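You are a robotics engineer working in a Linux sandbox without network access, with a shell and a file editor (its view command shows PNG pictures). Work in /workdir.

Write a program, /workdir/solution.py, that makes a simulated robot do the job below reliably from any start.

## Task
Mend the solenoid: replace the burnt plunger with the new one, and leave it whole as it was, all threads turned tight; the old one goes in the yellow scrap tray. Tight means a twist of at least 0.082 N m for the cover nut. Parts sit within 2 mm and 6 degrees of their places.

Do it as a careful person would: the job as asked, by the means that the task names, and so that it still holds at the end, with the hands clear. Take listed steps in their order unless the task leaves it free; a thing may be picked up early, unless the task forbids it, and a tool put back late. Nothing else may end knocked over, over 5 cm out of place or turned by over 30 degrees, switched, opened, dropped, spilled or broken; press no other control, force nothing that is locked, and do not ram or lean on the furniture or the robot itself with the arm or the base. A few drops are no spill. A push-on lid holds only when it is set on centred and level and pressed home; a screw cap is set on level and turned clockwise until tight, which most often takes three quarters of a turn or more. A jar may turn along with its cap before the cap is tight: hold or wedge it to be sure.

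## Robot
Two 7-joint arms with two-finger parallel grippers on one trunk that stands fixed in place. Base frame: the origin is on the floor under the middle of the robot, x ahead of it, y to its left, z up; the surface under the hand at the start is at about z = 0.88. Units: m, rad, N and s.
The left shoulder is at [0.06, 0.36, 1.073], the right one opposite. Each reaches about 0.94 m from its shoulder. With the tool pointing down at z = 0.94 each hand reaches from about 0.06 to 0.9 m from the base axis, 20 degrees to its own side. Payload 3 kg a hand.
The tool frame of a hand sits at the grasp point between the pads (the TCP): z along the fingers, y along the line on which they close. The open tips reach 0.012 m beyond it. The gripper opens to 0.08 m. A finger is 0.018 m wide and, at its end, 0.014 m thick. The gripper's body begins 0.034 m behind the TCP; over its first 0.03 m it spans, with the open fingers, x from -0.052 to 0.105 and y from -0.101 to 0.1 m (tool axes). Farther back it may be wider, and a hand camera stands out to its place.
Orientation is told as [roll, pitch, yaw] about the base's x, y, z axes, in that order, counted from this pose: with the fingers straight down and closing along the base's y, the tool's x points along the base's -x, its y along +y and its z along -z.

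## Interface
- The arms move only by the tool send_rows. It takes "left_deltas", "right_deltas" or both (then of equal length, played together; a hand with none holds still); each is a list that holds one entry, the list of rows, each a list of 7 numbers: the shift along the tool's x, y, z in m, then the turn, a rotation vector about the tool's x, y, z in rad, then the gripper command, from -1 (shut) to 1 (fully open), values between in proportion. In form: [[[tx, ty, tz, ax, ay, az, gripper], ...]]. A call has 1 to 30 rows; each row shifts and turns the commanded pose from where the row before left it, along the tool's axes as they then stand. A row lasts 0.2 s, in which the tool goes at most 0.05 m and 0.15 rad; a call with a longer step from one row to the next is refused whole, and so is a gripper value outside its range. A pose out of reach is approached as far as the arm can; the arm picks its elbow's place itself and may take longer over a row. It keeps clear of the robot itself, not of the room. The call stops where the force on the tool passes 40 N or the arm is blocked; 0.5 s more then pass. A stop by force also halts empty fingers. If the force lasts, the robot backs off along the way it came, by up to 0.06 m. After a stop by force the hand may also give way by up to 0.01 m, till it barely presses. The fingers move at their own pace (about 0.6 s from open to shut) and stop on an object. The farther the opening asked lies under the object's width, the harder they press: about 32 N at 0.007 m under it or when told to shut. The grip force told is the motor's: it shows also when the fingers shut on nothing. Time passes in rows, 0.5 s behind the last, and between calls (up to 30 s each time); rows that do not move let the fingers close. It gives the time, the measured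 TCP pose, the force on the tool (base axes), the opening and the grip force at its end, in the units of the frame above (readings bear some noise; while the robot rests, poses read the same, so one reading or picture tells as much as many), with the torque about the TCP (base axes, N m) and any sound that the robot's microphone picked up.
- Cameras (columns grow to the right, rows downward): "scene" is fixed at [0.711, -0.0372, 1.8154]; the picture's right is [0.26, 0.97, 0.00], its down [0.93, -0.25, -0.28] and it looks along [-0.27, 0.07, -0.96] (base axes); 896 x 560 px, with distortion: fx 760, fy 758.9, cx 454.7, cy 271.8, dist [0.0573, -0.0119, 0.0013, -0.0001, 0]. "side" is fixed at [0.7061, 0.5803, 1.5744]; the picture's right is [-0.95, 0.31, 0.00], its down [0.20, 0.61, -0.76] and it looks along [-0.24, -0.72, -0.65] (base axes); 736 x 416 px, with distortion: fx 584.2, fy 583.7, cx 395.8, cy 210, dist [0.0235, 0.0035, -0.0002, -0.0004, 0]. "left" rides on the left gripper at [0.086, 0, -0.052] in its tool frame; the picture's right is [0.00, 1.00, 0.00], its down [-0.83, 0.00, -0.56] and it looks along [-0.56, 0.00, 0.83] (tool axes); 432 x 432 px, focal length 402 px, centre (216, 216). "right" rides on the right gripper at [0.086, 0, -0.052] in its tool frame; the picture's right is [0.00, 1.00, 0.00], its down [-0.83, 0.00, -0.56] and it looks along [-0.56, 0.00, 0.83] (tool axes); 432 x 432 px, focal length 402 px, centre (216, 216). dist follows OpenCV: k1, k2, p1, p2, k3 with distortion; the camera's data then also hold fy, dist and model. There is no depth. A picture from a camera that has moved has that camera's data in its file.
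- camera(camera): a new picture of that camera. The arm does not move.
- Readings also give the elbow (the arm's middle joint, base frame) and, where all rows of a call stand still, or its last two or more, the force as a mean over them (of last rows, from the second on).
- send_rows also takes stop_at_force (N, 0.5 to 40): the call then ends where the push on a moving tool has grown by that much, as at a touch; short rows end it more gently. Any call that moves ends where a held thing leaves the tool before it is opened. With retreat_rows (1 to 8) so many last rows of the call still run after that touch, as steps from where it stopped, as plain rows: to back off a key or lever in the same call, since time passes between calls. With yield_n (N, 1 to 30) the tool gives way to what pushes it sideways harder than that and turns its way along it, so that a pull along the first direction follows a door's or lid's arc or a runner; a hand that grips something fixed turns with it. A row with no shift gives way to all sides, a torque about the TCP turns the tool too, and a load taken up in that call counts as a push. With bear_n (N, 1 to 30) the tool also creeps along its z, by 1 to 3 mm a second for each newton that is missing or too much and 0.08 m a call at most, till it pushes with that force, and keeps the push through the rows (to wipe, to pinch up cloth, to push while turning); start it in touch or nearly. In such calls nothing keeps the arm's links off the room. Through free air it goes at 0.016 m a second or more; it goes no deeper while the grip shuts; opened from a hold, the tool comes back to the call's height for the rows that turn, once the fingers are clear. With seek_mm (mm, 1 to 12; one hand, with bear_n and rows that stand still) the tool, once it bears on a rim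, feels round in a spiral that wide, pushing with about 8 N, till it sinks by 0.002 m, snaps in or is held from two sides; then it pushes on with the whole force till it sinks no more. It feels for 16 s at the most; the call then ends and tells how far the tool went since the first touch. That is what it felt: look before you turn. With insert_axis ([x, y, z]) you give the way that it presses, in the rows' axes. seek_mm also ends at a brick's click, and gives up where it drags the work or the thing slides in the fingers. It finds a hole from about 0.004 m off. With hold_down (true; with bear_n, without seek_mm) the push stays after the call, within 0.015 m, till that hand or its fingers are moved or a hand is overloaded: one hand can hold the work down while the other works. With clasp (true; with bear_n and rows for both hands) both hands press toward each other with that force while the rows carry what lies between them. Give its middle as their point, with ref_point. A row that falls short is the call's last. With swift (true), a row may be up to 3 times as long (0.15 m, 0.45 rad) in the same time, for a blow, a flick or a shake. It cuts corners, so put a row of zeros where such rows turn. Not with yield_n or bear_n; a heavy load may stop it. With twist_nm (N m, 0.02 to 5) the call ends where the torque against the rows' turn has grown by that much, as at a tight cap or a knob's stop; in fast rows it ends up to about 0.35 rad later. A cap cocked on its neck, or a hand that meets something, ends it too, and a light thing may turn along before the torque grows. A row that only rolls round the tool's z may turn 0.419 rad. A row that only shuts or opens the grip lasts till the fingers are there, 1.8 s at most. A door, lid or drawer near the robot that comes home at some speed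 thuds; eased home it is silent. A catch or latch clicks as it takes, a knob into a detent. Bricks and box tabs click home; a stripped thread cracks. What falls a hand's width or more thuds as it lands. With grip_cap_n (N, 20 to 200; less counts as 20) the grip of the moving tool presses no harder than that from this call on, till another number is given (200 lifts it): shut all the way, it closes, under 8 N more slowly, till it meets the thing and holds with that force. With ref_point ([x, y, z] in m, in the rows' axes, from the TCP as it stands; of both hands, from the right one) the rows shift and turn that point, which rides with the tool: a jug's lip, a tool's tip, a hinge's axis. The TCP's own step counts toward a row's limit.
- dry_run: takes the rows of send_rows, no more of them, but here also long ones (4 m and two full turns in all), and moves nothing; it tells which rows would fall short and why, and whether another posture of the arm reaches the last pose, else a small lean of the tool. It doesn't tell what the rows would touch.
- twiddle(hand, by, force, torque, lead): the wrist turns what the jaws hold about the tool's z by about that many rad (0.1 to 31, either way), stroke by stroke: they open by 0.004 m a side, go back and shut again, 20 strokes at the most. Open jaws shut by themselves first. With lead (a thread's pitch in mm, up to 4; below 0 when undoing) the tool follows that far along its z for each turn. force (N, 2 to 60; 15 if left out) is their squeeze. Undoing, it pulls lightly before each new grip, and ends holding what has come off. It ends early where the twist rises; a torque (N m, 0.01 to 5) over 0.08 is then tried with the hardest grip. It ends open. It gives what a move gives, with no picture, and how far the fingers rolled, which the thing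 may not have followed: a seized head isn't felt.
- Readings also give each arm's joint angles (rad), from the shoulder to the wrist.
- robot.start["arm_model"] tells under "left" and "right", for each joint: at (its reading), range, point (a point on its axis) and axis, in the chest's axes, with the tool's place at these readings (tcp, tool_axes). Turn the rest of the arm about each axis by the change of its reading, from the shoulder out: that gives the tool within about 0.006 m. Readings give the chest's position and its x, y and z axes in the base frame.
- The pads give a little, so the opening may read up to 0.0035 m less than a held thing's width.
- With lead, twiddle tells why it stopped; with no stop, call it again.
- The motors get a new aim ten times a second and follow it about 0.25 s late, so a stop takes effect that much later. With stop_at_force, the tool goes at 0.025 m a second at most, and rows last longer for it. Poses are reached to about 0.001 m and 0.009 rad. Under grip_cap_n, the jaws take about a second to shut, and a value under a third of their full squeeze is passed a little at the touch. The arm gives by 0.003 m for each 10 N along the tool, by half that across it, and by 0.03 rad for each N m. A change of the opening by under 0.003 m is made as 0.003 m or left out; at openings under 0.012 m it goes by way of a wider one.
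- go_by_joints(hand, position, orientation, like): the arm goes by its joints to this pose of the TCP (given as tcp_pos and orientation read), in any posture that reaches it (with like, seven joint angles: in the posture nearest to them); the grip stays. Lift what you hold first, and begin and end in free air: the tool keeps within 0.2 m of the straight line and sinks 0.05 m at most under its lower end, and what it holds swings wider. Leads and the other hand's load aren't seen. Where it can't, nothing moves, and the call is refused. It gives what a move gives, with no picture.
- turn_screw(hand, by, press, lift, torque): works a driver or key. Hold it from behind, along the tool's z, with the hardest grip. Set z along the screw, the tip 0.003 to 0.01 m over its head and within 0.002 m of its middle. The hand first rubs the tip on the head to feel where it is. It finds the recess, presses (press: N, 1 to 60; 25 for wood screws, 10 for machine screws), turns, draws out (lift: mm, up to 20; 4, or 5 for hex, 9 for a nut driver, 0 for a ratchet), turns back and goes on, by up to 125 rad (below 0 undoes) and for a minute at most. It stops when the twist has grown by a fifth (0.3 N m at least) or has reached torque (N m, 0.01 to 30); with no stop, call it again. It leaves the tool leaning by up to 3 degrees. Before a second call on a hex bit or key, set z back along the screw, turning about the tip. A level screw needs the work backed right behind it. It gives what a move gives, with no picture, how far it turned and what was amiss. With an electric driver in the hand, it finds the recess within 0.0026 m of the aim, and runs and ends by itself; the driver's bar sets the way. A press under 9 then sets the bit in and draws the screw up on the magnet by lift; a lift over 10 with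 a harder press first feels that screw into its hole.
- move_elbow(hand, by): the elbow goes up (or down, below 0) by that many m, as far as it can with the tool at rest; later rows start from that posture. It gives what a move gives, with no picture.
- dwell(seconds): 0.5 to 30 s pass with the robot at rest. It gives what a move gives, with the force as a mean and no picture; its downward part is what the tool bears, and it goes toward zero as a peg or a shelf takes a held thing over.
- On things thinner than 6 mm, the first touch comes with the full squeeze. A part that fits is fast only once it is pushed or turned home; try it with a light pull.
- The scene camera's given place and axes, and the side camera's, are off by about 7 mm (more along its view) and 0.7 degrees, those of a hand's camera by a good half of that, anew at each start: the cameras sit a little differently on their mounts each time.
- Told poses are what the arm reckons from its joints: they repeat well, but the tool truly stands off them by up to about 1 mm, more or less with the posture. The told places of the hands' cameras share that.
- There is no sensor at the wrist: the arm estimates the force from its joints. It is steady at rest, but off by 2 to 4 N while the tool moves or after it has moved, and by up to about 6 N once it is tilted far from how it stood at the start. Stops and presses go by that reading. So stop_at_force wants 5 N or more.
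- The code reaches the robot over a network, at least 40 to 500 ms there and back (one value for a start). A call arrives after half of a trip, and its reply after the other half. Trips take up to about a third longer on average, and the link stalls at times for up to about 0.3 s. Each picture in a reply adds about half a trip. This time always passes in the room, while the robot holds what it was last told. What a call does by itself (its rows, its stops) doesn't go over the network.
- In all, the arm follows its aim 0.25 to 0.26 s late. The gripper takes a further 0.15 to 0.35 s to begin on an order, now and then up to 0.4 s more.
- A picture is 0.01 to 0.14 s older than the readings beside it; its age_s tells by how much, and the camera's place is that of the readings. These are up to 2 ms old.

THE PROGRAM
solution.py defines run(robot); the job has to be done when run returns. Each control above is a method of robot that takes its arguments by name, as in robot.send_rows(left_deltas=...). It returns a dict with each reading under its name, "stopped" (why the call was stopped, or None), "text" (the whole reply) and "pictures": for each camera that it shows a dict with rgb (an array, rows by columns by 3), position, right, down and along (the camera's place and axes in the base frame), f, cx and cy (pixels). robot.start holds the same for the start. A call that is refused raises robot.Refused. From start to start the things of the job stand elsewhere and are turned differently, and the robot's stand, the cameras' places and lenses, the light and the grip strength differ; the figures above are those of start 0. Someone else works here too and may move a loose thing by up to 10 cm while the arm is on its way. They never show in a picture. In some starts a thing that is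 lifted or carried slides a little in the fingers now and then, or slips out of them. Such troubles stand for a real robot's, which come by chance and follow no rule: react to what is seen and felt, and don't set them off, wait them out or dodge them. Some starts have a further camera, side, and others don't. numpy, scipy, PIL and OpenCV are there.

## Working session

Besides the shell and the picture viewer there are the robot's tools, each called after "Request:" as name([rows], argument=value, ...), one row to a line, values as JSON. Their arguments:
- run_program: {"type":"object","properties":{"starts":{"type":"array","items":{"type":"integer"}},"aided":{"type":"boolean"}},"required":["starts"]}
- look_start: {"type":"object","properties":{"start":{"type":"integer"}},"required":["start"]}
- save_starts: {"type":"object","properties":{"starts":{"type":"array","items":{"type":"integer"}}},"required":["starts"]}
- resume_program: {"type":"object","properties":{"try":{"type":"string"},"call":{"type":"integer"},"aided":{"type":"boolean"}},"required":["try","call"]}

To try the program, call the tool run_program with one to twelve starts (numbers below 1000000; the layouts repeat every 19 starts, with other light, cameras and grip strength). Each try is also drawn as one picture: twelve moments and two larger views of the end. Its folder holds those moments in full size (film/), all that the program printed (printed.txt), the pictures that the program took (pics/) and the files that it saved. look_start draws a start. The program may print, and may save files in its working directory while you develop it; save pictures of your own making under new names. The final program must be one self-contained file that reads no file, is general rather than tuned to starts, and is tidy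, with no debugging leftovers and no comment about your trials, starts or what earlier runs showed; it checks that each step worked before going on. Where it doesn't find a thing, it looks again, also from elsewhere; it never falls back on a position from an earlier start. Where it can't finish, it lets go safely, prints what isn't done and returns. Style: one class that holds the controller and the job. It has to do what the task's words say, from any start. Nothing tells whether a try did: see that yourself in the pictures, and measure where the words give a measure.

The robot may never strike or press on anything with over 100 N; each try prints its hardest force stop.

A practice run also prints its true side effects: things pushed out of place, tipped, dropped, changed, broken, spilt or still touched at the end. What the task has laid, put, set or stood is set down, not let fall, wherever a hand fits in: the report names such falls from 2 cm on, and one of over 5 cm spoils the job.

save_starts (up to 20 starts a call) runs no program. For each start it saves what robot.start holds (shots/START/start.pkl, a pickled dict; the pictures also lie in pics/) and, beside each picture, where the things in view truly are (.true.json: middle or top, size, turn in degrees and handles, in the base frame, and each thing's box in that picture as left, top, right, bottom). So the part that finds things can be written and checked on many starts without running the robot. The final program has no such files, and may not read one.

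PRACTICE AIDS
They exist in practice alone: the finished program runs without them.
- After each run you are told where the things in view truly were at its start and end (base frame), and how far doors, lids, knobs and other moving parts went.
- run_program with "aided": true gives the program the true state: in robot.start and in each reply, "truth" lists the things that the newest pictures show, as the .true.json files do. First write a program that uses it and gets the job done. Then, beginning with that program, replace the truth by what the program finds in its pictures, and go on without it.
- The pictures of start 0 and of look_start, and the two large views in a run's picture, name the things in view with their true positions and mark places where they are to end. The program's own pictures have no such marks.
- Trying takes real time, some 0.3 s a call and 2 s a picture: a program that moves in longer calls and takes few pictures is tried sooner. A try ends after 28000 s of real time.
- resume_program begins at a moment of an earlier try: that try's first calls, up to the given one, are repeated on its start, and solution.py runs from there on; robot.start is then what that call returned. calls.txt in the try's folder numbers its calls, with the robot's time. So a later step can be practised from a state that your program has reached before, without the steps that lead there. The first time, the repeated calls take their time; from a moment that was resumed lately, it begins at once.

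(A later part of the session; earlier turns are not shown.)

```bash
cd /workdir && sed -n 480,960p solution.py
```

```text
def nut_yaw(view, top):
    """The direction of a corner of a standing nut, from its six sides and the edges between them."""
    def contrast(points, tangents, normals):
        pixels, across = image_normals(view, points, tangents, normals)
        beyond, within = sample(view.grey, np.array([pixels + across, pixels - across])) + 15
        return abs(np.log(beyond / within).mean()) ** 0.5

    def score(yaw):
        toward, total, steps = bearing(view.camera.t - top), 0.0, np.linspace(-1, 1, 7)[:, None]
        for corner in yaw + np.arange(6) * TURN / 6:
            out, side = at_height(heading(corner), 0.0), at_height(heading(corner + TURN / 12), 0.0)
            if np.cos(corner - toward) > -0.45:
                sideways = at_height(heading(toward + np.pi / 2), 0.0)
                total += contrast(top + (6.85 * out + (3 * steps - 5.5) * UP) * MM, UP, sideways)
            if np.cos(corner + TURN / 12 - toward) < 0:
                along = np.cross(UP, side)
                total += contrast(top + (6 * side + 2.6 * steps * along - 0.4 * UP) * MM, along, side)
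        return total

    return max(np.arange(0, TURN / 6, TURN / 144), key=score)


# ---------------------------------------------------------------- things that have fallen or been moved

GOOD_EDGES, GOOD_OVERLAP = 0.28, 0.75
STEP_UP = 4.5 * MM      # the solenoid's base plate and the tray's floor are about this high


def changed_places(before, after, cells, bare, known):
    """The middles of the patches of bare table that differ between two like views, outside the known hulls."""
    shades, shown = [], bare
    for view in (before, after):
        pixels = project(view, cells)
        shades.append(sample(cv2.GaussianBlur(np.log(view.image[..., 2] + 20), (0, 0), 1), pixels))
        unhidden = cv2.erode(paint(view, known + finger_hulls(view), np.ones_like(view.grey), 0), np.ones((11, 11)))
        shown = shown & inside(view, pixels, 8) & (sample(unhidden, pixels) > 0.5)
    if not shown.any():
        return []
    change = shades[1] - shades[0]
    change = cv2.GaussianBlur(np.abs(change - np.median(change[shown])) * shown, (0, 0), 1.5)
    count, labels = cv2.connectedComponents(cv2.dilate(np.uint8(change > 0.13), np.ones((3, 3))))
    return [np.average(cells[labels == label], 0, change[labels == label] ** 2) for label in range(1, count)]


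def wires(kind):
    """Points on the model's edges, their tangents, the normals of the two faces that meet there, and their groups.

    The rims of each prism make one group and its sides another, so that one long edge in a picture counts for little.
    """
    rows = []
    for number, solid in enumerate(solid for solid in kind.model if solid.colour != 'steel'):
        for hole, loop in enumerate(solid.loops):
            along = at_height(np.roll(loop, -1, 0) - loop, 0.0)
            along /= np.linalg.norm(along, axis=1, keepdims=True)
            side, up, group = np.cross(along, UP), np.tile(UP, (len(loop), 1)), np.full(len(loop), 3 * number)
            for z, end in zip(solid.z, (-up, up)):
                middles = at_height((loop + np.roll(loop, -1, 0)) / 2, z)
                rows.append(np.c_[middles, along, end, end / 2 if hole else side, group + min(hole, 1)])
            for z in [] if hole or np.ptp(solid.z) < 5 * MM else np.arange(solid.z[0] + 0.6 * MM, solid.z[1], 1.4 * MM):
                rows.append(np.c_[at_height(loop, z), up, side, np.roll(side, 1, 0), group + 2])
    return np.split(np.vstack(rows), [3, 6, 9, 12], axis=1)


def edge_scores(view, edges, pose, blur, shifts=np.zeros((1, 3))):
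    """How well the picture's edges run along the model's, for each shift of the pose."""
    points, tangents, first, second, groups = edges
    front = [((inward(pose, view.camera.t) - points) * normals).sum(1) > 0 for normals in (first, second)]
    shown = np.where((first * second).sum(1) < 0.7, front[0] | front[1], front[0] != front[1])
    points, tangents = outward(pose, points[shown]), tangents[shown] @ pose.R.T
    pixels, across = image_normals(view, points, tangents, np.cross(tangents, points - view.camera.t))
    middle = points.mean(0)
    if blur not in view.maps:
        sigma = blur * view.f / np.linalg.norm(middle - view.camera.t)
        view.maps[blur] = np.float32(np.gradient(cv2.GaussianBlur(np.log(view.image[..., 2] + 15), (0, 0), sigma)))
    spots = pixels + (project(view, middle + shifts) - project(view, middle))[:, None]
    down, right = (sample(slope, spots) for slope in view.maps[blur])
    steep = np.abs(right * across[:, 0] + down * across[:, 1])
    along = np.abs(right * across[:, 1] - down * across[:, 0])
    members = groups[shown] == np.unique(groups[shown])
    return (steep - along) / (steep + along + 0.01) @ (members / members.sum(0)).mean(1)


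def tilted(centre, height, tilt, way, yaw=0.0):
    """A pose whose axis leans the way given and passes through centre at this height."""
    axes = rotation((way + np.pi / 2) * UP) @ rotation([tilt, 0, 0]) @ rotation(yaw * UP)
    return frame(centre - height * axes[:, 2], axes)


def lattice(marks, levels):
    return np.stack(np.meshgrid(marks, marks, levels), -1).reshape(-1, 3)


def polish(score, kind, pose, steps):
    """Nudges and tilts the pose, in ever finer steps, for as long as score(pose, step) rises; that is its quality."""
    for step in steps:
        best, before = score(pose, step), -np.inf
        while best > before + 1e-4:
            before = best
            for nudge in np.r_[np.eye(6), -np.eye(6)] * step:
                axes = pose.R @ rotation(nudge[3:] / kind.radius)
                trial = frame(middle_of(kind, pose) + nudge[:3] - axes[:, 2] * kind.height / 2, axes)
                pose, best = max((pose, best), (trial, score(trial, step)), key=lambda pair: pair[1])
    pose.quality = best
    return pose


def fit_by_edges(views, kind, place, levels):
    """The pose near a place, resting at one of these levels, in which a nut or a plunger fits the views' edges best."""
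    def settle(poses, shifts, step):
        scores = np.mean([[edge_scores(view, edges, pose, step / 2, shifts) for pose in poses] for view in views], 0)
        turned, shifted = np.unravel_index(scores.argmax(), scores.shape)
        return polish(lambda pose, step: np.mean([edge_scores(view, edges, pose, step / 2) for view in views]),
                      kind, frame(poses[turned].t + shifts[shifted], poses[turned].R), (step, 0.6 * MM, 0.25 * MM))

    def roughly(tilt):
        step, reach = max(1.3 * MM, kind.height / 25), 0.025 + kind.height / 4
        ways = np.arange(0, TURN, 0.2 / np.sin(tilt)) if tilt else np.arange(0, kind.period or 0.1, 0.2)
        poses = [tilted(place, kind.height / 2, tilt, way) for way in ways]
        for pose in poses:
            pose.t[2] += place[2] - hull(kind, pose)[:, 2].min()
        return settle(poses, lattice(np.arange(-reach, reach, step), levels), step)

    def finely(rough):
        middle, tilt, way = middle_of(kind, rough), tilt_of(rough), bearing(rough.R[:, 2])
        poses = [tilted(middle, kind.height / 2, tilt + more, way + aside)
                 for more in 0.1 * np.arange(-2, 3) for aside in 0.1 * np.arange(-2, 3)]
        return settle(poses, lattice(np.arange(-5, 6) * 1.3 * MM, np.arange(-3, 4) * 1.3 * MM), 1.3 * MM)

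    edges = wires(kind)
    fits = sorted(map(roughly, kind.tilts), key=lambda fit: -fit.quality)
    return max(fits + [finely(fit) for fit in fits[:2] if kind is not NUT], key=lambda fit: fit.quality)


def stamp(view, kind, pose):
    """The pixels that the part covers: the end faces of its prisms and the round cores between them."""
    canvas = np.zeros(view.grey.shape, np.uint8)
    for solid in kind.model:
        core = apart(solid.loops[0], (0, 0)).min() * circle(1.0)
        paint(view, [outward(pose, np.vstack([at_height(core, z) for z in solid.z]))], canvas, 1)
        for z in solid.z:
            face = project(view, outward(pose, at_height(solid.loops[0], z)))
            cv2.fillPoly(canvas, [np.int32(16 * face)], 1, cv2.LINE_8, 4)
    return canvas > 0


def fit_by_colour(views, kind, place, solenoid, table):
    """The pose near a place, at any tilt, in which a part of one colour covers that colour in all the views best."""
    marks = np.arange(-0.06, 0.061, 0.003)
    grid = at_height(place, table + 0.06) + np.stack(np.meshgrid(marks, marks, marks), -1)
    masks = [colour_maps(view, kind.colour)[0] for view in views]
    votes = 1.0 * ((grid[..., 2] < table + 0.035) | (apart(grid, solenoid.t) < 0.05))
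    for view, mask in zip(views, masks):
        pixels = project(view, grid)
        votes *= sample(cv2.GaussianBlur(mask, (0, 0), kind.radius / MM), pixels) * inside(view, pixels)
    centre = grid.reshape(-1, 3)[votes.argmax()]
    hidden = [hull(OPEN, solenoid)] if centre[2] < table + 0.035 else []
    others = [paint(view, hidden + finger_hulls(view), 1 - mask, 0) for view, mask in zip(views, masks)]
    around = centre + np.vstack([at_height(1.4 * kind.radius * circle(1.0), z) for z in (-0.012, 0.012)])
    masks = [mask * paint(view, [around], np.zeros_like(mask), 1) for view, mask in zip(views, masks)]

    def overlap(pose, _step=None):
        shares = []
        for view, mask, other in zip(views, masks, others):
            covered = stamp(view, kind, pose)
            shares.append(mask[covered].sum() / (mask.sum() + other[covered].sum() + 1))
        clearance = hull(kind, pose)[:, 2].min() - table
        return np.mean(shares) - 20 * max(-clearance - MM, 0) - 5 * np.clip(clearance - MM, 0, 0.015) * bool(hidden)

    def settle(tilt):
        ways, yaws = np.arange(0, TURN, 0.7 / max(np.sin(tilt), 0.01)), np.arange(0, kind.period or 0.1, 0.35)
        starts = [tilted(centre, kind.centre, tilt, way, yaw) for way in ways for yaw in yaws]
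        for start in starts:
            start.t[2] += max(table - hull(kind, start)[:, 2].min(), 0.0)
        return polish(overlap, kind, max(starts, key=overlap), (4 * MM, 2 * MM, MM, 0.5 * MM))

    def merit(fit):
        return fit.quality + 0.2 * np.mean([edge_scores(view, wires(kind), fit, 0.6 * MM) for view in views])

    return max(map(settle, np.linspace(0, np.pi, 9)), key=merit)


def shows_orange(views, pose):
    """Whether the plunger in this pose has the new one's disc."""
    rim = outward(pose, at_height(circle(17) * MM, 38.4 * MM))
    return np.mean([sample(colour_maps(view, 'orange')[0], project(view, rim)[None]) for view in views]) > 0.35


# ---------------------------------------------------------------- the hand camera's mount

def finger_marks(gap):
    """Points on the fingers in tool axes, and the normals of their edges: pad against backing, and the tips."""
    seams = [[8.5, side * (gap / 2 / MM + 9.44), z, 0, side, 0] for side in (-1, 1) for z in np.linspace(-4, 8, 10)]
    tips = [[8.5, side * (gap / 2 / MM + y), 10.45, 0, 0, 1] for side in (-1, 1) for y in np.linspace(3, 12.5, 10)]
    marks = np.array(seams + tips)
    return marks[:, :3] * MM, marks[:, 3:]


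def finger_slopes(view, mount, shifts, offsets):
    """For each shift of the mount and each finger mark, the picture's slope at these offsets across the edge."""
    points, normals = finger_marks(view.gap)
    held = Record(**{**vars(view), 'camera': mount})
    _, across = image_normals(held, points, np.cross(normals, [1, 0, 0]), normals)
    pixels = project(held, points - shifts[:, None])
    spots = pixels[:, :, None] + offsets[:, None] * across[:, None]
    slope = sample(view.grey, spots + across[:, None]) - sample(view.grey, spots - across[:, None])
    return np.where(normals[:, 2:] > 0, np.abs(slope), slope) * inside(view, pixels)[..., None], pixels, across


def mount_by_fingers(views, mount):
    """Shifts the mount until the fingers appear where they are in all the pictures."""
    for span, count, offsets in ((0.012, 25, np.array([-1.5, 0.0, 1.5])), (0.0012, 13, np.zeros(1))):
        shifts = np.stack(np.meshgrid(*[np.linspace(-span, span, count)] * 3), -1).reshape(-1, 3)
        slopes = [finger_slopes(view, mount, shifts, offsets)[0].max(2) for view in views]
        mount = frame(mount.t + shifts[np.sqrt(np.clip(slopes, 0, 60)).sum((0, 2)).argmax()], mount.R)
    return mount


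def mount_by_solenoid(views, fits, mount):
    """Adjusts the mount so that the fingers and the solenoid agree in all views; gives the mount and the solenoid."""
    fingers, offsets = [], np.arange(-3, 3.1, 0.5)
    for view in views:
        slope, pixels, across = finger_slopes(view, mount, np.zeros((1, 3)), offsets)
        shift, found = strongest_step(slope[0], 0.4, offsets)
        fingers.append((finger_marks(view.gap)[0][found], (pixels[0] + shift[:, None] * across)[found], across[found]))

    def unpack(x):
        return compose(mount, frame(x[:3], rotation(x[3:6]))), upright(fits[0].t + x[6:9], yaw_of(fits[0]) + x[9])

    def errors(x):
        trial, solenoid = unpack(x)
        parts = [x[:3] / 0.003, x[3:6] / 0.006, x[10:] / (0.25 * MM)]
        for view, fit, marks, stray in zip(views, fits, fingers, x[10:].reshape(-1, 3)):
            seen = Record(**{**vars(view), 'camera': compose(view.tool, trial)})
            turned = upright(solenoid.t + stray, yaw_of(fit) + wrap(yaw_of(solenoid) - yaw_of(fit), TURN / 3))
            pixels = np.r_[misfit(seen, turned, fit.matches), misfit(seen, view.tool, marks) / 0.7]
            parts.append(pixels / (1 + (pixels / 1.5) ** 2) ** 0.25)
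        return np.concatenate(parts)

    return unpack(least_squares(errors, np.zeros(10 + 3 * len(views)), x_scale=MM).x)


# ---------------------------------------------------------------- free room on the table

MAP_CELL = 2 * MM


def map_value(layer, corner, points):
    return sample(np.float32(layer), ((points[..., :2] - corner) / MAP_CELL)[..., ::-1])


def bare_table(views, cells):
    """The cells that are grey and look alike from one view to the next, and for each view those it shows so."""
    grains, seen, grey = [], [], []
    for view in views:
        pixels = project(view, cells)
        shade = sample(cv2.GaussianBlur(np.log(view.grey + 10), (0, 0), 0.7), pixels)
        grains.append(shade - cv2.GaussianBlur(shade, (0, 0), 3))
        unhidden = cv2.erode(paint(view, finger_hulls(view), np.ones_like(view.grey), 0), np.ones((15, 15)))
        seen.append(inside(view, pixels, 8) & (sample(unhidden, pixels) > 0.5))
        grey.append(sample(view.hsv[1], pixels) < 0.22)
    votes, voters = np.zeros((2, len(views), *cells.shape[:2]), np.float32)
    for i in range(len(views)):
        for j in range(max(i - 3, 0), i):
            both = cv2.GaussianBlur(2 * grains[i] * grains[j], (0, 0), 4)
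            energy = cv2.GaussianBlur(grains[i] ** 2 + grains[j] ** 2, (0, 0), 4)
            votes[[i, j]] += seen[i] & seen[j] & grey[i] & grey[j] & (both > 0.55 * energy)
            voters[[i, j]] += seen[i] & seen[j]
    bare = cv2.medianBlur(np.uint8(votes.sum(0) > 0.45 * voters.sum(0)), 5)
    bare = cv2.morphologyEx(bare, cv2.MORPH_OPEN, np.ones((9, 9))) > 0
    return bare, bare & (votes > 0)


def map_table(views, table, centre, half=0.5):
    """For each cell, the bare room round it and the height above which some view looks through to bare table."""
    marks = np.arange(-half, half, MAP_CELL)
    cells = at_height(np.dstack(np.meshgrid(marks, marks, indexing='ij')) + centre[:2], table)
    corner = cells[0, 0, :2]
    bare, shown = bare_table(views, cells)
    # What lies between the robot and the table's near edge is open air.
    sector = np.int32((np.arctan2(cells[..., 1], cells[..., 0]) + np.pi) / 0.02)
    distance, edge = apart(cells, np.zeros(2)), np.full(sector.max() + 1, np.inf)
    np.minimum.at(edge, sector[bare], distance[bare])
    air = (distance < edge[sector] + 0.01) & np.isfinite(edge[sector])
    heights = np.full(bare.shape, 0.2, np.float32)
    for level in (0.115, 0.09, 0.045):
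        for view, mask in zip(views, shown):
            eye = view.camera.t
            behind = eye + (cells - eye) * (eye[2] - table) / (eye[2] - table - level)
            heights[map_value(mask, corner, behind) > 0.5] = level
    heights[bare | air] = 0.0
    room = cv2.distanceTransform(np.pad(np.uint8(bare), 1), cv2.DIST_L2, 5)[1:-1, 1:-1] * MAP_CELL
    return Record(cells=cells, corner=corner, room=room, heights=cv2.medianBlur(heights, 5))

# ---------------------------------------------------------------- the robot

SHOULDER = np.array([0.06, 0.36, 0.0])      # the left one, from the chest
WRIST_REACH = 0.695
ROLL_MIDDLE, ROLL_SPAN = -0.8, 2.55         # the hand's yaws, counted from the way the arm points
PARKING = {'left': (0.40, 0.45, 1.25), 'right': (0.45, -0.40, 1.40)}
GRIPPER = np.array([[x, y, z] for x in np.arange(-0.06, 0.111, 0.01) for y in np.arange(-0.11, 0.111, 0.01)
                    for z in (-0.034, -0.08, -0.15)
                    if (x < 0.055 or abs(y) < 0.045) and (z > -0.1 or np.hypot(x, y) < 0.07)])
FINGER = np.array([[x, y, z] for x in (-9, 9) for y, z in ((2, 10), (14, 10), (18, -8), (28, -20))]) * MM
WRIST = at_height(np.r_[circle(0.07), circle(0.035)], -0.06)
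CRUISE, LOOKOUT = 0.16, 0.18    # heights of the TCP over the table: between places, and to look about
WITHDRAWAL = 0.05       # how far the fingers draw back from what they have let go
DRAG = 0.036            # how far they drag a part that is to tip over
ABOVE_SEAL = 0.0915     # lowest height at which the fingers open without catching the seal
RIGHTING = 0.7          # the hand's lean as it takes a lying part that is to be stood up
OVERTURNING = 1.2       # its greatest lean, as it stands a part that was upside down on its edge
LEANS = (-0.45, -0.3, -0.15, 0.0, 0.2, 0.45, RIGHTING, 0.85)
TOUCH = 6.0             # N
SHUT = 0.0
STROKE = TURN / 6       # the dome leaves the fingers room for a sixth of a turn
THREAD_STROKES, PITCH = 36, 1 * MM
SNUG, TIGHT = 0.12, 0.19    # N m; well over the 0.082 that the nuts need
TRIES, ATTEMPTS = 8, 16
PROBES = [(0, 0), (1, 0), (-1, 0), (0.5, 0.9), (-0.5, -0.9), (0.5, -0.9), (-0.5, 0.9), (0, 0), (2, 0), (-2, 0),
          (1.5, 0.9), (-1.5, -0.9), (1.5, -0.9), (-1.5, 0.9), (0, 1.8), (0, -1.8)]

CALIBRATION_VIEWS = [(0.26, 0.0, 0.0, 0.052), (0.2, 0.0, -0.3, 0.019), (0.15, 1.4, 0.0, 0.052),
                     (0.15, 0.0, 0.0, 0.019), (0.15, -1.5, 0.0, 0.052), (0.15, -3.0, 0.0, 0.019)]


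class Setback(Exception):
    """An attempt went wrong in a way that another may put right."""


class Failure(Exception):
    """A step can't be done."""


def rows_through(pose, goals, opening):
    rows = []
    for goal in goals:
        step = relative(pose, goal)
        shift, turn = np.round(step.t, 4), np.round(rotation_vector(step.R), 4)
        pose = compose(pose, frame(shift, rotation(turn)))
        rows.append(row(opening, shift, turn))
    return rows


def row(opening, shift=(0, 0, 0), turn=(0, 0, 0)):
    return [float(value) for value in (*shift, *turn, np.clip(opening / 0.04 - 1, -1, 1))]


def pinch(kind, lean):
    """The point of the pads that takes a fallen part: near their lowest corner, and clear of a flange's lugs."""
    return np.array([4.8 if kind.upturned else -7 * lean, 0, 6.5]) * MM


def leaning_grasp(kind, pose, yaw, lean):
    return outward(pose, kind.handle * UP) - tool_axes(yaw, lean) @ pinch(kind, lean)


def grasp_outcome(kind, pose, yaw, lean):
    """What comes of taking the part with the hand in this attitude.

    slant: its tilt in the fingers          skew: how far the fingers have to swing it round
    stands: whether it can be stood up      lean: the hand's lean for that, or else for laying it down as it was
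    """
    tool = frame(leaning_grasp(kind, pose, yaw, lean), tool_axes(yaw, lean))
    leans = np.arange(-0.7, (OVERTURNING if kind.upturned else LEANS[-1]) + 0.01, 0.05)
    ups = np.array([np.sin(leans), 0 * leans, -np.cos(leans)])
    leans = leans[(GRIPPER @ ups).min(0) > (inward(tool, hull(kind, pose)) @ ups).min(0)]
    axis = pose.R[:, 2] @ tool.R
    slant = wrap(np.arctan2(axis[0], -axis[2]), np.pi if kind is NUT else TURN)
    righted = np.clip(slant, leans[0], leans[-1])
    stands = abs(slant - righted) < kind.leeway and abs(axis[1]) < 0.4
    lean = righted if stands else lean
    return Record(slant=slant, skew=abs(axis[1]), stands=stands, lean=lean if abs(lean) > 0.05 else 0.0)


def thing(kind, fitted=False, stud=None):
    """What is known of one thing.

    pose: where it is, if it is loose and has been seen     fitted: whether it is in its place on the solenoid
    spot: the patch of table that is kept for it            yaw: that of the hand when it last handled it
    lost_at: where it was lost, until it is found           barred: attitudes in which the hand didn't get to it
    raised: how many strokes a nut is above its seat        usual: its kind when it isn't upside down
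    """
    return Record(kind=kind, usual=kind, stud=stud, fitted=fitted, pose=None, spot=None, yaw=None, lost_at=None,
                  barred=[], raised=0)


class SolenoidRepair:
    """Does the whole job with the left hand and its camera; the right hand keeps out of the way."""

    def __init__(self, robot):
        self.robot, self.readings = robot, robot.start
        self.shoulder = robot.start['chest position'] + SHOULDER
        self.mount = relative(self.tool(), camera_pose(robot.start['pictures']['left']))
        self.opening = self.readings['left_finger_gap']
        self.table = 0.88
        self.map = self.held = self.side = None
        self.solenoid, self.tray, self.new = thing(CLOSED), thing(TRAY), thing(NEW)
        self.cover, self.shield, self.burnt = thing(COVER, True), thing(SHIELD, True), thing(BURNT, True)
        self.nuts = [thing(NUT, True, stud) for stud in range(len(STUDS))]
        self.parts = [self.cover, self.shield, self.new, self.burnt, *self.nuts]
        self.blocked, self.surveyed = [], []

    # ------------------------------------------------------------ moving

    def tool(self, hand='left'):
        axes = Rotation.from_euler('xyz', self.readings[hand + '_orientation']).as_matrix() @ tool_axes(0.0)
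        return frame(self.readings[hand + '_tcp_pos'], axes)

    def azimuth(self, point):
        return bearing(point - self.shoulder)

    def middle_yaw(self, point):
        return self.azimuth(point) + ROLL_MIDDLE

    def attitude(self):
        """The hand's yaw, counted as far round as the wrist has rolled, and its lean."""
        tool = self.tool()
        rough = self.azimuth(tool.t) + self.readings['left_joint angles'][6]
        yaw = rough + wrap(bearing(tool.R[:, 1]) - np.pi / 2 - rough)
        return yaw, rotation_vector(tool_axes(yaw).T @ tool.R)[1]

    def wrist(self, position, yaw, lean):
        along = tool_axes(yaw, lean)[:, 2]
        arm = position - 0.21 * along - self.shoulder
        across = arm - (arm @ along) * along
        return self.shoulder + arm - 0.088 * across / np.linalg.norm(across)

    def stretch(self, position, yaw, lean):
        return np.linalg.norm(self.wrist(position, yaw, lean) - self.shoulder) / WRIST_REACH

    def reaches(self, position, yaw, lean=0.0, roll=0.0):
        """Whether the arm gets to this pose with so much roll to spare either way."""
        return self.stretch(position, yaw, lean) < 1 and abs(yaw - self.middle_yaw(position)) + roll < ROLL_SPAN

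    def send(self, rows, **options):
        """Plays the rows; tells whether they ran to their end. Only a stop that was asked for is no setback."""
        for first in range(0, len(rows), 30):
            self.readings = self.robot.send_rows(left_deltas=[rows[first:first + 30]], **options)
            stopped, gap = self.readings['stopped'] or '', self.readings['left_finger_gap']
            if self.held and (gap < self.held.kind.width - 3 * MM or 'left the tool' in stopped):
                self.note_slip()
            if stopped and not (options and 'as much as was asked' in stopped):
                raise Setback(stopped)
            if stopped:
                return False
        return True

    def note_slip(self):
        """A part that slips out over its place on the solenoid has most likely fallen back there."""
        item, self.held = self.held.item, None
        item.lost_at = at_height(self.tool().t, self.table)
        item.fitted = apart(item.lost_at, self.on_solenoid(0.0, item.stud)) < 0.01
        raise Setback(f'the {item.kind.name} slipped out of the fingers')

    def move(self, position, yaw, lean=0.0, step=0.04, **options):
        """Goes straight there. The way is reckoned from the measured pose, so each move mends the last one's error."""
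        start = self.tool()
        here, there = np.r_[start.t, self.attitude()], np.r_[position, yaw, lean]
        count = int(max(np.linalg.norm((there - here)[:3]) / step, np.linalg.norm((there - here)[3:]) / 0.13)) + 1
        goals = [frame(stage[:3], tool_axes(*stage[3:])) for stage in np.linspace(here, there, count + 1)[1:]]
        return self.send(rows_through(start, goals, self.opening), **options)

    def rise(self, height, step=0.02, **options):
        start = self.tool()
        goals = [frame(start.t + z * UP, start.R) for z in np.linspace(0, height, int(abs(height) / step) + 2)[1:]]
        return self.send(rows_through(start, goals, self.opening), **options)

    def grip(self, opening):
        self.opening = opening
        self.send([row(opening)])

    def cruising_height(self):
        return self.table + max(CRUISE, 0.115 + np.linalg.norm(self.held.pose.t) if self.held else 0.0)

    def travel(self, position, yaw, lean=0.0, opening=None):
        """Goes over everything on the table to the position, or to cruising height above it."""
        height, step = self.cruising_height(), 0.025 if self.held else 0.04
        if self.tool().t[2] < height - 0.01:
            self.rise(height - self.tool().t[2])
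        self.opening = self.opening if opening is None else opening
```

```bash
cd /workdir && sed -n 960,1340p solution.py
```

```text
        self.opening = self.opening if opening is None else opening
        goal = at_height(position, max(height, position[2]))
        stages = np.linspace(np.r_[self.tool().t, self.attitude()], np.r_[goal, yaw, lean], 9)[1:-1]
        if any(self.stretch(stage[:3], *stage[3:]) > 1.01 for stage in stages):
            nearer = at_height(self.shoulder[:2] + 0.55 * heading(self.azimuth(goal)), goal[2])
            self.move(nearer, *self.attitude(), step)
            self.move(nearer, yaw, lean, step)
        self.move(goal, yaw, lean, step)
        off = relative(self.tool(), frame(goal, tool_axes(yaw, lean)))
        return np.linalg.norm(off.t) < 0.01 and np.linalg.norm(rotation_vector(off.R)) < 0.1

    def park(self):
        self.travel(np.array(PARKING['left']), 0.0)

    def park_right_hand(self):
        start = self.tool('right')
        goals = [frame(point, start.R) for point in np.linspace(start.t, PARKING['right'], 16)[1:]]
        rows = rows_through(start, goals, self.readings['right_finger_gap'])
        self.readings = self.robot.send_rows(right_deltas=[rows])

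    # ------------------------------------------------------------ choosing places and attitudes

    def obstacles(self, ignored):
        """The known things as upright cylinders with a margin: their middles, radii and heights."""
        found = [(self.solenoid.pose.t, *size) for size in ((0.058, 0.058), (0.038, 0.083), (0.028, 0.099))]
        found += [(self.on_solenoid(0.0, stud), 0.013, 0.099) for stud in range(len(STUDS))]
        for item in self.parts:
            if item.pose and item is not ignored:
                middle, body = middle_of(item.kind, item.pose), hull(item.kind, item.pose)
                found.append((middle, apart(body, middle).max() + 0.008, body[:, 2].max() - self.table + 0.005))
        return found

    def crowding(self, position, yaw, lean=0.0, item=None):
        """How many points of the hand may dip into something at this pose, with the fingers round the item, if any.

        The map only bounds heights from above, so the known things count for more.
        """
        finger = FINGER + [0, (item.kind.width + 0.014 if item else self.opening) / 2, 0]
        points = outward(frame(position, tool_axes(yaw, lean)), np.r_[GRIPPER, finger, finger * [1, -1, 1]])
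        points = np.r_[points, self.wrist(position, yaw, lean) + WRIST] - self.table * UP
        mapped = points[:, 2] < map_value(self.map.heights, self.map.corner, points[None])[0]
        known = [(points[:, 2] < height) & (apart(points, middle) < radius)
                 for middle, radius, height in self.obstacles(item)]
        return mapped.sum() + 10 * (np.any(known, 0) | (points[:, 2] < 0)).sum()

    def attitudes(self, position, yaws, leans, swing=0.0):
        """Those of the yaws and leans that are within reach there and on the way down."""
        options = [(yaw + turns * TURN, lean) for yaw in wrap(np.array(yaws)) for turns in (-1, 0, 1) for lean in leans]
        return [(yaw, lean) for yaw, lean in options if self.reaches(position, yaw, lean, swing)
                and self.reaches(at_height(position, self.table + CRUISE), yaw, lean)]

    def choose_attitude(self, position, yaws, liked, leans=(0.0,), swing=0.0, item=None):
        """The attitude that has most room, and else is nearest to upright and to the liked yaw."""
        def cost(option):
            yaw, lean = option
            crowding = max(self.crowding(position, yaw + side * swing, lean, item) for side in (-1, 1))
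            return 0.3 * crowding + 30 * abs(lean) + abs(wrap(yaw - liked))

        options = self.attitudes(position, yaws, leans, swing)
        if not options:
            raise Failure('it is out of reach')
        return min(options, key=cost)

    def spot_is_free(self, item, spot, squeeze=0.85, risk=0):
        """Whether the item has room there, and the hand in each pose in which it will set it down and take it up."""
        others = [(self.solenoid.pose, 0.06), (self.tray.pose, 0.075)] + [(blocked, 0.04) for blocked in self.blocked]
        others += [(other.pose or other.spot, other.kind.room) for other in self.parts if other is not item]
        if any(apart(spot.t, pose.t) < squeeze * (item.kind.room + room) for pose, room in others if pose):
            return False
        hands = [(spot.t + item.kind.grip * UP, spot.yaw, 0.0)]
        if self.held:
            grasp = self.resting_grasp(spot.t, spot.yaw, self.held.lean)
            along = tool_axes(spot.yaw, self.held.lean)[:, 2]
            hands += [(grasp - back * along, spot.yaw, self.held.lean) for back in (0.0, WITHDRAWAL + DRAG)]
            if not self.held.stands:
                way = spot.yaw + np.pi * (self.held.slant > 0 and item.kind is not NUT)
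                hands.append((grasp, self.middle_yaw(grasp) + wrap(way - self.middle_yaw(grasp)), RIGHTING))
        return all(self.reaches(grasp, yaw, lean) and self.reaches(at_height(grasp, self.table + LOOKOUT), yaw, lean)
                   and self.crowding(grasp + 0.005 * UP, yaw, lean, item) <= risk for grasp, yaw, lean in hands)

    def choose_spot(self, item):
        """Keeps a patch of bare table near the solenoid for the item, with a yaw at which the gripper fits there."""
        if item.spot and self.spot_is_free(item, item.spot):
            return
        cells, room = self.map.cells[::6, ::6].reshape(-1, 3), self.map.room[::6, ::6].ravel()
        cost = apart(cells, self.solenoid.pose.t) - 3 * np.minimum(room, 0.09)
        for squeeze, risk in ((1.0, 0), (0.85, 0), (0.7, 3), (0.7, 30), (0.5, 150), (0.5, np.inf)):
            usable = np.flatnonzero((room > squeeze * (item.kind.room + 0.015)) & (apart(cells, self.shoulder) > 0.36))
            for cell in cells[usable[np.argsort(cost[usable])]]:
                for turn in (0.0, -0.5, 0.5, -1.0, 1.0, -1.5, 1.5, -2.2, -2.9):
                    item.spot = Record(t=cell, yaw=self.azimuth(cell) + turn)
                    if self.spot_is_free(item, item.spot, squeeze, risk):
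                        return
        item.spot = None
        raise Failure(f'there is no room on the table for the {item.kind.name}')

    # ------------------------------------------------------------ looking

    def look(self):
        tool = self.tool()
        picture = self.robot.camera(camera='left')['pictures']['left']
        return make_view(picture, compose(tool, self.mount), tool, self.readings['left_finger_gap'])

    def look_at(self, point, distance, turn=0.0, lean=0.0, opening=None):
        """Looks at the point from this far, as nearly from the side asked for as the arm's reach allows."""
        for share in np.linspace(0, 1, 11):
            yaw = self.azimuth(point) + turn * (1 - share)
            tilt = lean - 0.6 * share
            axes = tool_axes(yaw, tilt)
            position = point - axes @ (self.mount.t + distance * self.mount.R[:, 2])
            if self.reaches(position, yaw, tilt):
                break
        position[2] = max(position[2], self.table + 0.112)
        self.travel(at_height(position, max(position[2], self.table + LOOKOUT)), yaw, tilt, opening)
        if position[2] < self.table + LOOKOUT - 0.005 and not (self.map and self.crowding(position, yaw, tilt)):
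            self.move(position, yaw, tilt)
        return self.look()

    def look_from_above(self):
        self.park()
        picture = self.robot.camera(camera='scene')['pictures']['scene']
        return make_view(picture, camera_pose(picture))

    def hidden(self):
        return [hull(self.held.kind, self.carried())] if self.held else []

    def see(self, item, view):
        """Updates the item's pose if the view shows it standing about where it was; tells whether it does."""
        if item.kind is NUT:
            top, quality = nut_near(view, item.pose.t + NUT.centre * UP, 0.008)
            fit = upright(top - NUT.centre * UP, nut_yaw(view, top)) if quality > 0.76 else None
        else:
            fit = track(view, item.kind, item.pose, self.hidden())
            if not fit and item is self.solenoid and self.cover.lost_at is not None:
                fit = track(view, CLOSED if item.kind is OPEN else OPEN, item.pose)
        item.pose = fit or item.pose
        return fit is not None

    def sightings(self, item, view):
        return [fit for fit in find_part(view, item.kind, self.table, self.hidden())
                if fit.quality > (GOOD_FIT if view.tool else 0.4) and apart(fit.t, self.shoulder) < 1.1]

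    def look_over(self, point):
        return self.look_at(point, 0.38, 0.0, 0.3, None if self.held else 0.08)

    def lookouts(self, near):
        """Views ever farther afield: round a place, from the scene camera, then over all the table within reach."""
        for turn in (0.0, -1.5, 1.3) if near is not None else ():
            yield self.look_at(near, 0.3, turn, 0.3)
        yield self.look_from_above()
        for radius in (0.5, 0.72):
            for angle in np.arange(-1.0, 0.6, 0.17 / radius):
                yield self.look_over(at_height(self.shoulder[:2] + radius * heading(angle), self.table))

    def changes(self, item, near):
        """The places where the bare table differs from the survey and no known thing is, the nearest first."""
        known = [hull(other.kind, other.pose) for other in self.parts if other.pose and other is not item]
        known.append(outward(self.solenoid.pose, np.r_[at_height(circle(0.06), 0.0), at_height(circle(0.045), 0.095)]))
        for point, before in sorted(self.surveyed, key=lambda entry: apart(entry[0], near)):
            places = changed_places(before, self.look_over(point), self.map.cells, self.map.room > 0.004, known)
            yield from sorted(places, key=lambda place: apart(place, near))

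    def suspects(self, item, near):
        """The places where a lost part may have come to rest, the likeliest first."""
        near, centre = at_height(near, self.table), self.solenoid.pose.t
        ring = centre + at_height(0.055 * heading(np.arange(7) * TURN / 7), 0.0)
        for view in islice(self.lookouts(near), 3) if item.kind.colour else ():
            yield from (place for place in colour_places(view, item.kind, self.table) if apart(place, near) < 0.2)
        yield from [self.on_solenoid(0.08)] if apart(near, centre) < 0.05 else [near]
        yield from self.changes(item, near)
        yield self.on_solenoid(0.08)
        yield from sorted(ring, key=lambda place: apart(place, near))
        yield from outward(self.tray.pose, np.array([[-0.022, 0, 0], [0.022, 0, 0]]))
        for view in islice(self.lookouts(near), 3, None) if item.kind.colour else ():
            places = colour_places(view, item.kind, self.table)
            yield from (place for place in places if apart(place, self.shoulder) < 0.9)

    def examine(self, item, place):
        """Looks at a place from three sides, past the solenoid. Gives the pose that fits best; it is sure from 1 up."""
        def is_hidden(turn):
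            eye = place[:2] - 0.05 * heading(self.azimuth(place) + turn)
            return place[2] < self.table + 0.05 and apart(eye, self.solenoid.pose.t) < 0.05

        kind, turns = item.kind, sorted((1.1, -0.1, -1.3, -2.3, -3.2, 1.7), key=is_hidden)[:3]
        views = [self.look_at(place, 0.22, turn) for turn in sorted(turns)]
        if kind.tilts:
            sunk = place[2] > self.table + 0.05 and kind is not NUT
            fit = fit_by_edges(views, kind, place, np.arange(-0.04, 0.001, 0.005) if sunk else (0.0, STEP_UP))
            sureness = fit.quality / GOOD_EDGES * (kind is NUT or shows_orange(views, fit) == (kind is NEW))
        else:
            fit = fit_by_colour(views, kind, place, self.solenoid.pose, self.table)
            sureness = fit.quality / GOOD_OVERLAP
        if tilt_of(fit) < (0.2 if kind.tilts else 0.07) and fit.t[2] < self.table + 0.003:
            fit = upright(at_height(middle_of(kind, fit), self.table), yaw_of(fit))
        twins = [other.pose for other in self.parts if other.pose and other is not item and other.kind is kind]
        fit.quality = sureness * all(apart(fit.t, pose.t) > 0.009 for pose in twins)
        return fit

    def find_fallen(self, item, near):
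        """The first sure fit among the places where a part may be, or else the best of the nearly sure ones."""
        tried, fits = [], []
        for place in self.suspects(item, self.solenoid.pose.t if near is None else near):
            if all(np.linalg.norm(place - other) > 0.018 for other in tried):
                tried.append(place)
                fits.append(self.examine(item, place))
                if fits[-1].quality > 1:
                    break
        return max((fit for fit in fits if fit.quality > 0.8), key=lambda fit: fit.quality, default=None)

    def search(self, item):
        """Finds an item that isn't where it was last seen."""
        before, name = item.pose, item.kind.name
        if item.kind.portable:
            item.pose, item.lost_at = None, middle_of(item.kind, before) if before else item.lost_at
            fit = self.find_fallen(item, item.lost_at)
            item.kind = ON_ITS_BACK.get(name, item.usual) if fit and tilt_of(fit) > 1.9 else item.usual
        else:
            fit = next((fit for view in self.lookouts(before and before.t) for fit in self.sightings(item, view)), None)
        if not fit:
            raise Failure(f'the {name} is nowhere to be seen')
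        item.pose, item.lost_at = counted_on(fit, before, item.kind) if item is self.solenoid and before else fit, None

    def look_again(self, item, view):
        if not self.see(item, view):
            self.search(item)

    def approach(self, item, plan, opening=None):
        """Goes above the item until it is seen at rest. plan gives the hand's position, yaw and lean from its pose."""
        for _ in range(2 * TRIES):
            before = item.pose
            self.travel(*plan(before), opening)
            if not self.see(item, self.look()):
                self.search(item)
                if item.kind.portable and not self.is_handy(item):
                    raise Setback(f'the {item.kind.name} has been moved')
            elif apart(item.pose.t, before.t) < 0.008:
                return plan(item.pose)
        raise Failure(f'the {item.kind.name} is not seen twice in one place')

    # ------------------------------------------------------------ getting ready

    def prepare(self):
        self.park_right_hand()
        view = self.look_from_above()
        for item in (self.solenoid, self.tray, self.new):
            item.pose = next(iter(self.sightings(item, view)), None)
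        for item in (self.solenoid, self.tray):
            if not item.pose:
                self.search(item)
        self.attempt(self.calibrate)
        self.survey()
        self.set_aside(self.new)
        for item in (self.cover, self.shield, *self.nuts):
            self.choose_spot(item)

    def calibrate(self):
        """Finds how the camera truly sits on the hand, and the table's height, from views round the solenoid."""
        views = []
        for distance, turn, lean, opening in CALIBRATION_VIEWS:
            self.grip(opening)
            views.append(self.look_at(self.solenoid.pose.t + 0.08 * UP, distance, turn, lean))
            if len(views) == 2:
                self.mount = mount_by_fingers(views, self.mount)
                views[1].camera = compose(views[1].tool, self.mount)
            if len(views) <= 2:
                seen = self.sightings(self.solenoid, views[-1])
                self.solenoid.pose = seen[0] if seen else self.solenoid.pose
        for _ in range(2):
            for view in views:
                view.camera = compose(view.tool, self.mount)
            fits = [line_up(view, CLOSED, self.solenoid.pose) for view in views]
            if not all(fit and fit.quality > GOOD_FIT and apart(fit.t, fits[0].t) < 0.006 for fit in fits):
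                self.search(self.solenoid)
                raise Setback('the views of the solenoid disagree')
            self.mount, self.solenoid.pose = mount_by_solenoid(views, fits, self.mount)
        self.table = self.solenoid.pose.t[2]

    def survey(self):
        """Maps the table on a zigzag from the tray to well past the solenoid."""
        self.grip(0.08)
        known = [(item, radius, height) for item, radius, height
                 in ((self.solenoid, 0.065, 0.0), (self.tray, 0.07, 0.03), (self.new, 0.035, 0.0)) if item.pose]
        angles = [self.azimuth(item.pose.t) for item, _, _ in known]
        radius = np.clip(apart(self.solenoid.pose.t, self.shoulder) + 0.03, 0.55, 0.66)
        sweep = np.arange(min(angles) - 0.1, max(angles[0] + 0.65, max(angles) + 0.1, 0.4), 0.07 / radius)
        points = [at_height(self.shoulder[:2] + (radius + 0.035 * (-1) ** number) * heading(angle), self.table)
                  for number, angle in enumerate(sweep)]
        self.surveyed = [(point, self.look_over(point)) for point in points]
        self.map = map_table([view for _, view in self.surveyed], self.table, np.mean(points, 0))
        for item, radius, height in known:
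            item.pose.t[2] = self.table
            self.map.heights[apart(self.map.cells, item.pose.t) < radius] = height
        # Big things may bulge out over the table that shows at their feet.
        cores = cv2.erode(self.map.heights * (self.map.heights > 0.15), np.ones((21, 21)))
        self.map.heights = np.maximum(self.map.heights, cv2.dilate(cores, np.ones((41, 41))))

    # ------------------------------------------------------------ handling parts

    def attempt(self, action, *arguments):
        """Tries an action until it works. Each one takes up from whatever state the parts are in."""
        for number in range(ATTEMPTS):
            try:
                if number:
                    self.draw_clear()
                return action(*arguments)
            except Setback as setback:
                print(f'Trying again: {setback}.')
        raise Failure('it went wrong at every try')

    def draw_clear(self):
        """Gets the hand up and empty: it lets go of what is fast, and lays down what it carries."""
        if not self.held and self.readings['left_grip_force'] > 5:
            self.grip(self.readings['left_finger_gap'] + 0.005)
        self.rise(max(self.cruising_height() - self.tool().t[2], 0.0), 0.01)
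        if self.held:
            self.lay_down()

    def carried(self):
        return compose(self.tool(), self.held.pose)

    def hand_position(self, foot, yaw, lean):
        """Where the TCP has to be for the held part's foot to be at this place."""
        return foot - tool_axes(yaw, lean) @ self.held.pose.t

    def resting_grasp(self, place, yaw, lean):
        """Where the TCP has to be for the held part to rest with its middle over this place."""
        pose = compose(frame(np.zeros(3), tool_axes(yaw, lean)), self.held.pose)
        return place - at_height(middle_of(self.held.kind, pose), hull(self.held.kind, pose)[:, 2].min())

    def note_miss(self, item):
        """A part that the fingers twice don't find in its place on the solenoid has to be searched for."""
        item.fitted, item.lost_at = item.fitted and item.lost_at is None, self.tool().t
        raise Setback(f'the fingers missed the {item.kind.name}')

    def close_on(self, item):
        self.grip(SHUT)
        if abs(self.readings['left_finger_gap'] - item.kind.width) > 2.5 * MM:
            self.note_miss(item)

    def take_hold(self, item, pose):
        """Shuts the fingers on the item, which has this pose; they draw it to their middle."""
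        self.close_on(item)
        self.held = grasp_outcome(item.kind, pose, *self.attitude())
        self.held.item, self.held.kind, self.held.pose = item, item.kind, relative(self.tool(), pose)
        self.held.pose.t[1] = 0.0
        item.pose, item.fitted, item.lost_at, item.barred = None, False, None, []

    def lower(self, position, yaw, lean=0.0, step=0.005):
        """Goes down there until the hand feels something; gives how far above the place it ended."""
        for _ in range(3):
            before = self.tool().t[2]
            if self.move(position, yaw, lean, step, stop_at_force=TOUCH) or self.tool().t[2] < position[2] + 0.008:
                break
            if before - self.tool().t[2] < 2 * MM:
                break
        return self.tool().t[2] - position[2]

    def descend_on(self, item, position, yaw, lean, step=0.005):
        if self.lower(position, yaw, lean, step) > 0.003:
            item.barred.append((yaw, lean))
            self.blocked.append(Record(t=position))
            raise Setback(f'the hand met something on its way to the {item.kind.name}')

    def upright_yaws(self, item):
        start = yaw_of(item.pose) + np.pi if item.kind.period else item.yaw or 0.0
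        return start + np.arange(0, TURN, item.kind.period or TURN / 24)

    def is_standing(self, item):
        return tilt_of(item.pose) < 0.01 and item.pose.t[2] < self.table + 0.01

    def is_handy(self, item):
        """Whether the item stands on the table where the upright hand has room to take it."""
        grasp = item.pose.t + item.kind.grip * UP
        options = self.attitudes(grasp, self.upright_yaws(item), [0.0]) if self.is_standing(item) else []
        return not item.barred and any(self.crowding(grasp, *option, item) < 30 for option in options)

    def pick_up(self, item):
        """Takes a handy item from the table, and measures how it sits in the fingers."""
        kind = item.kind

        def plan(pose):
```

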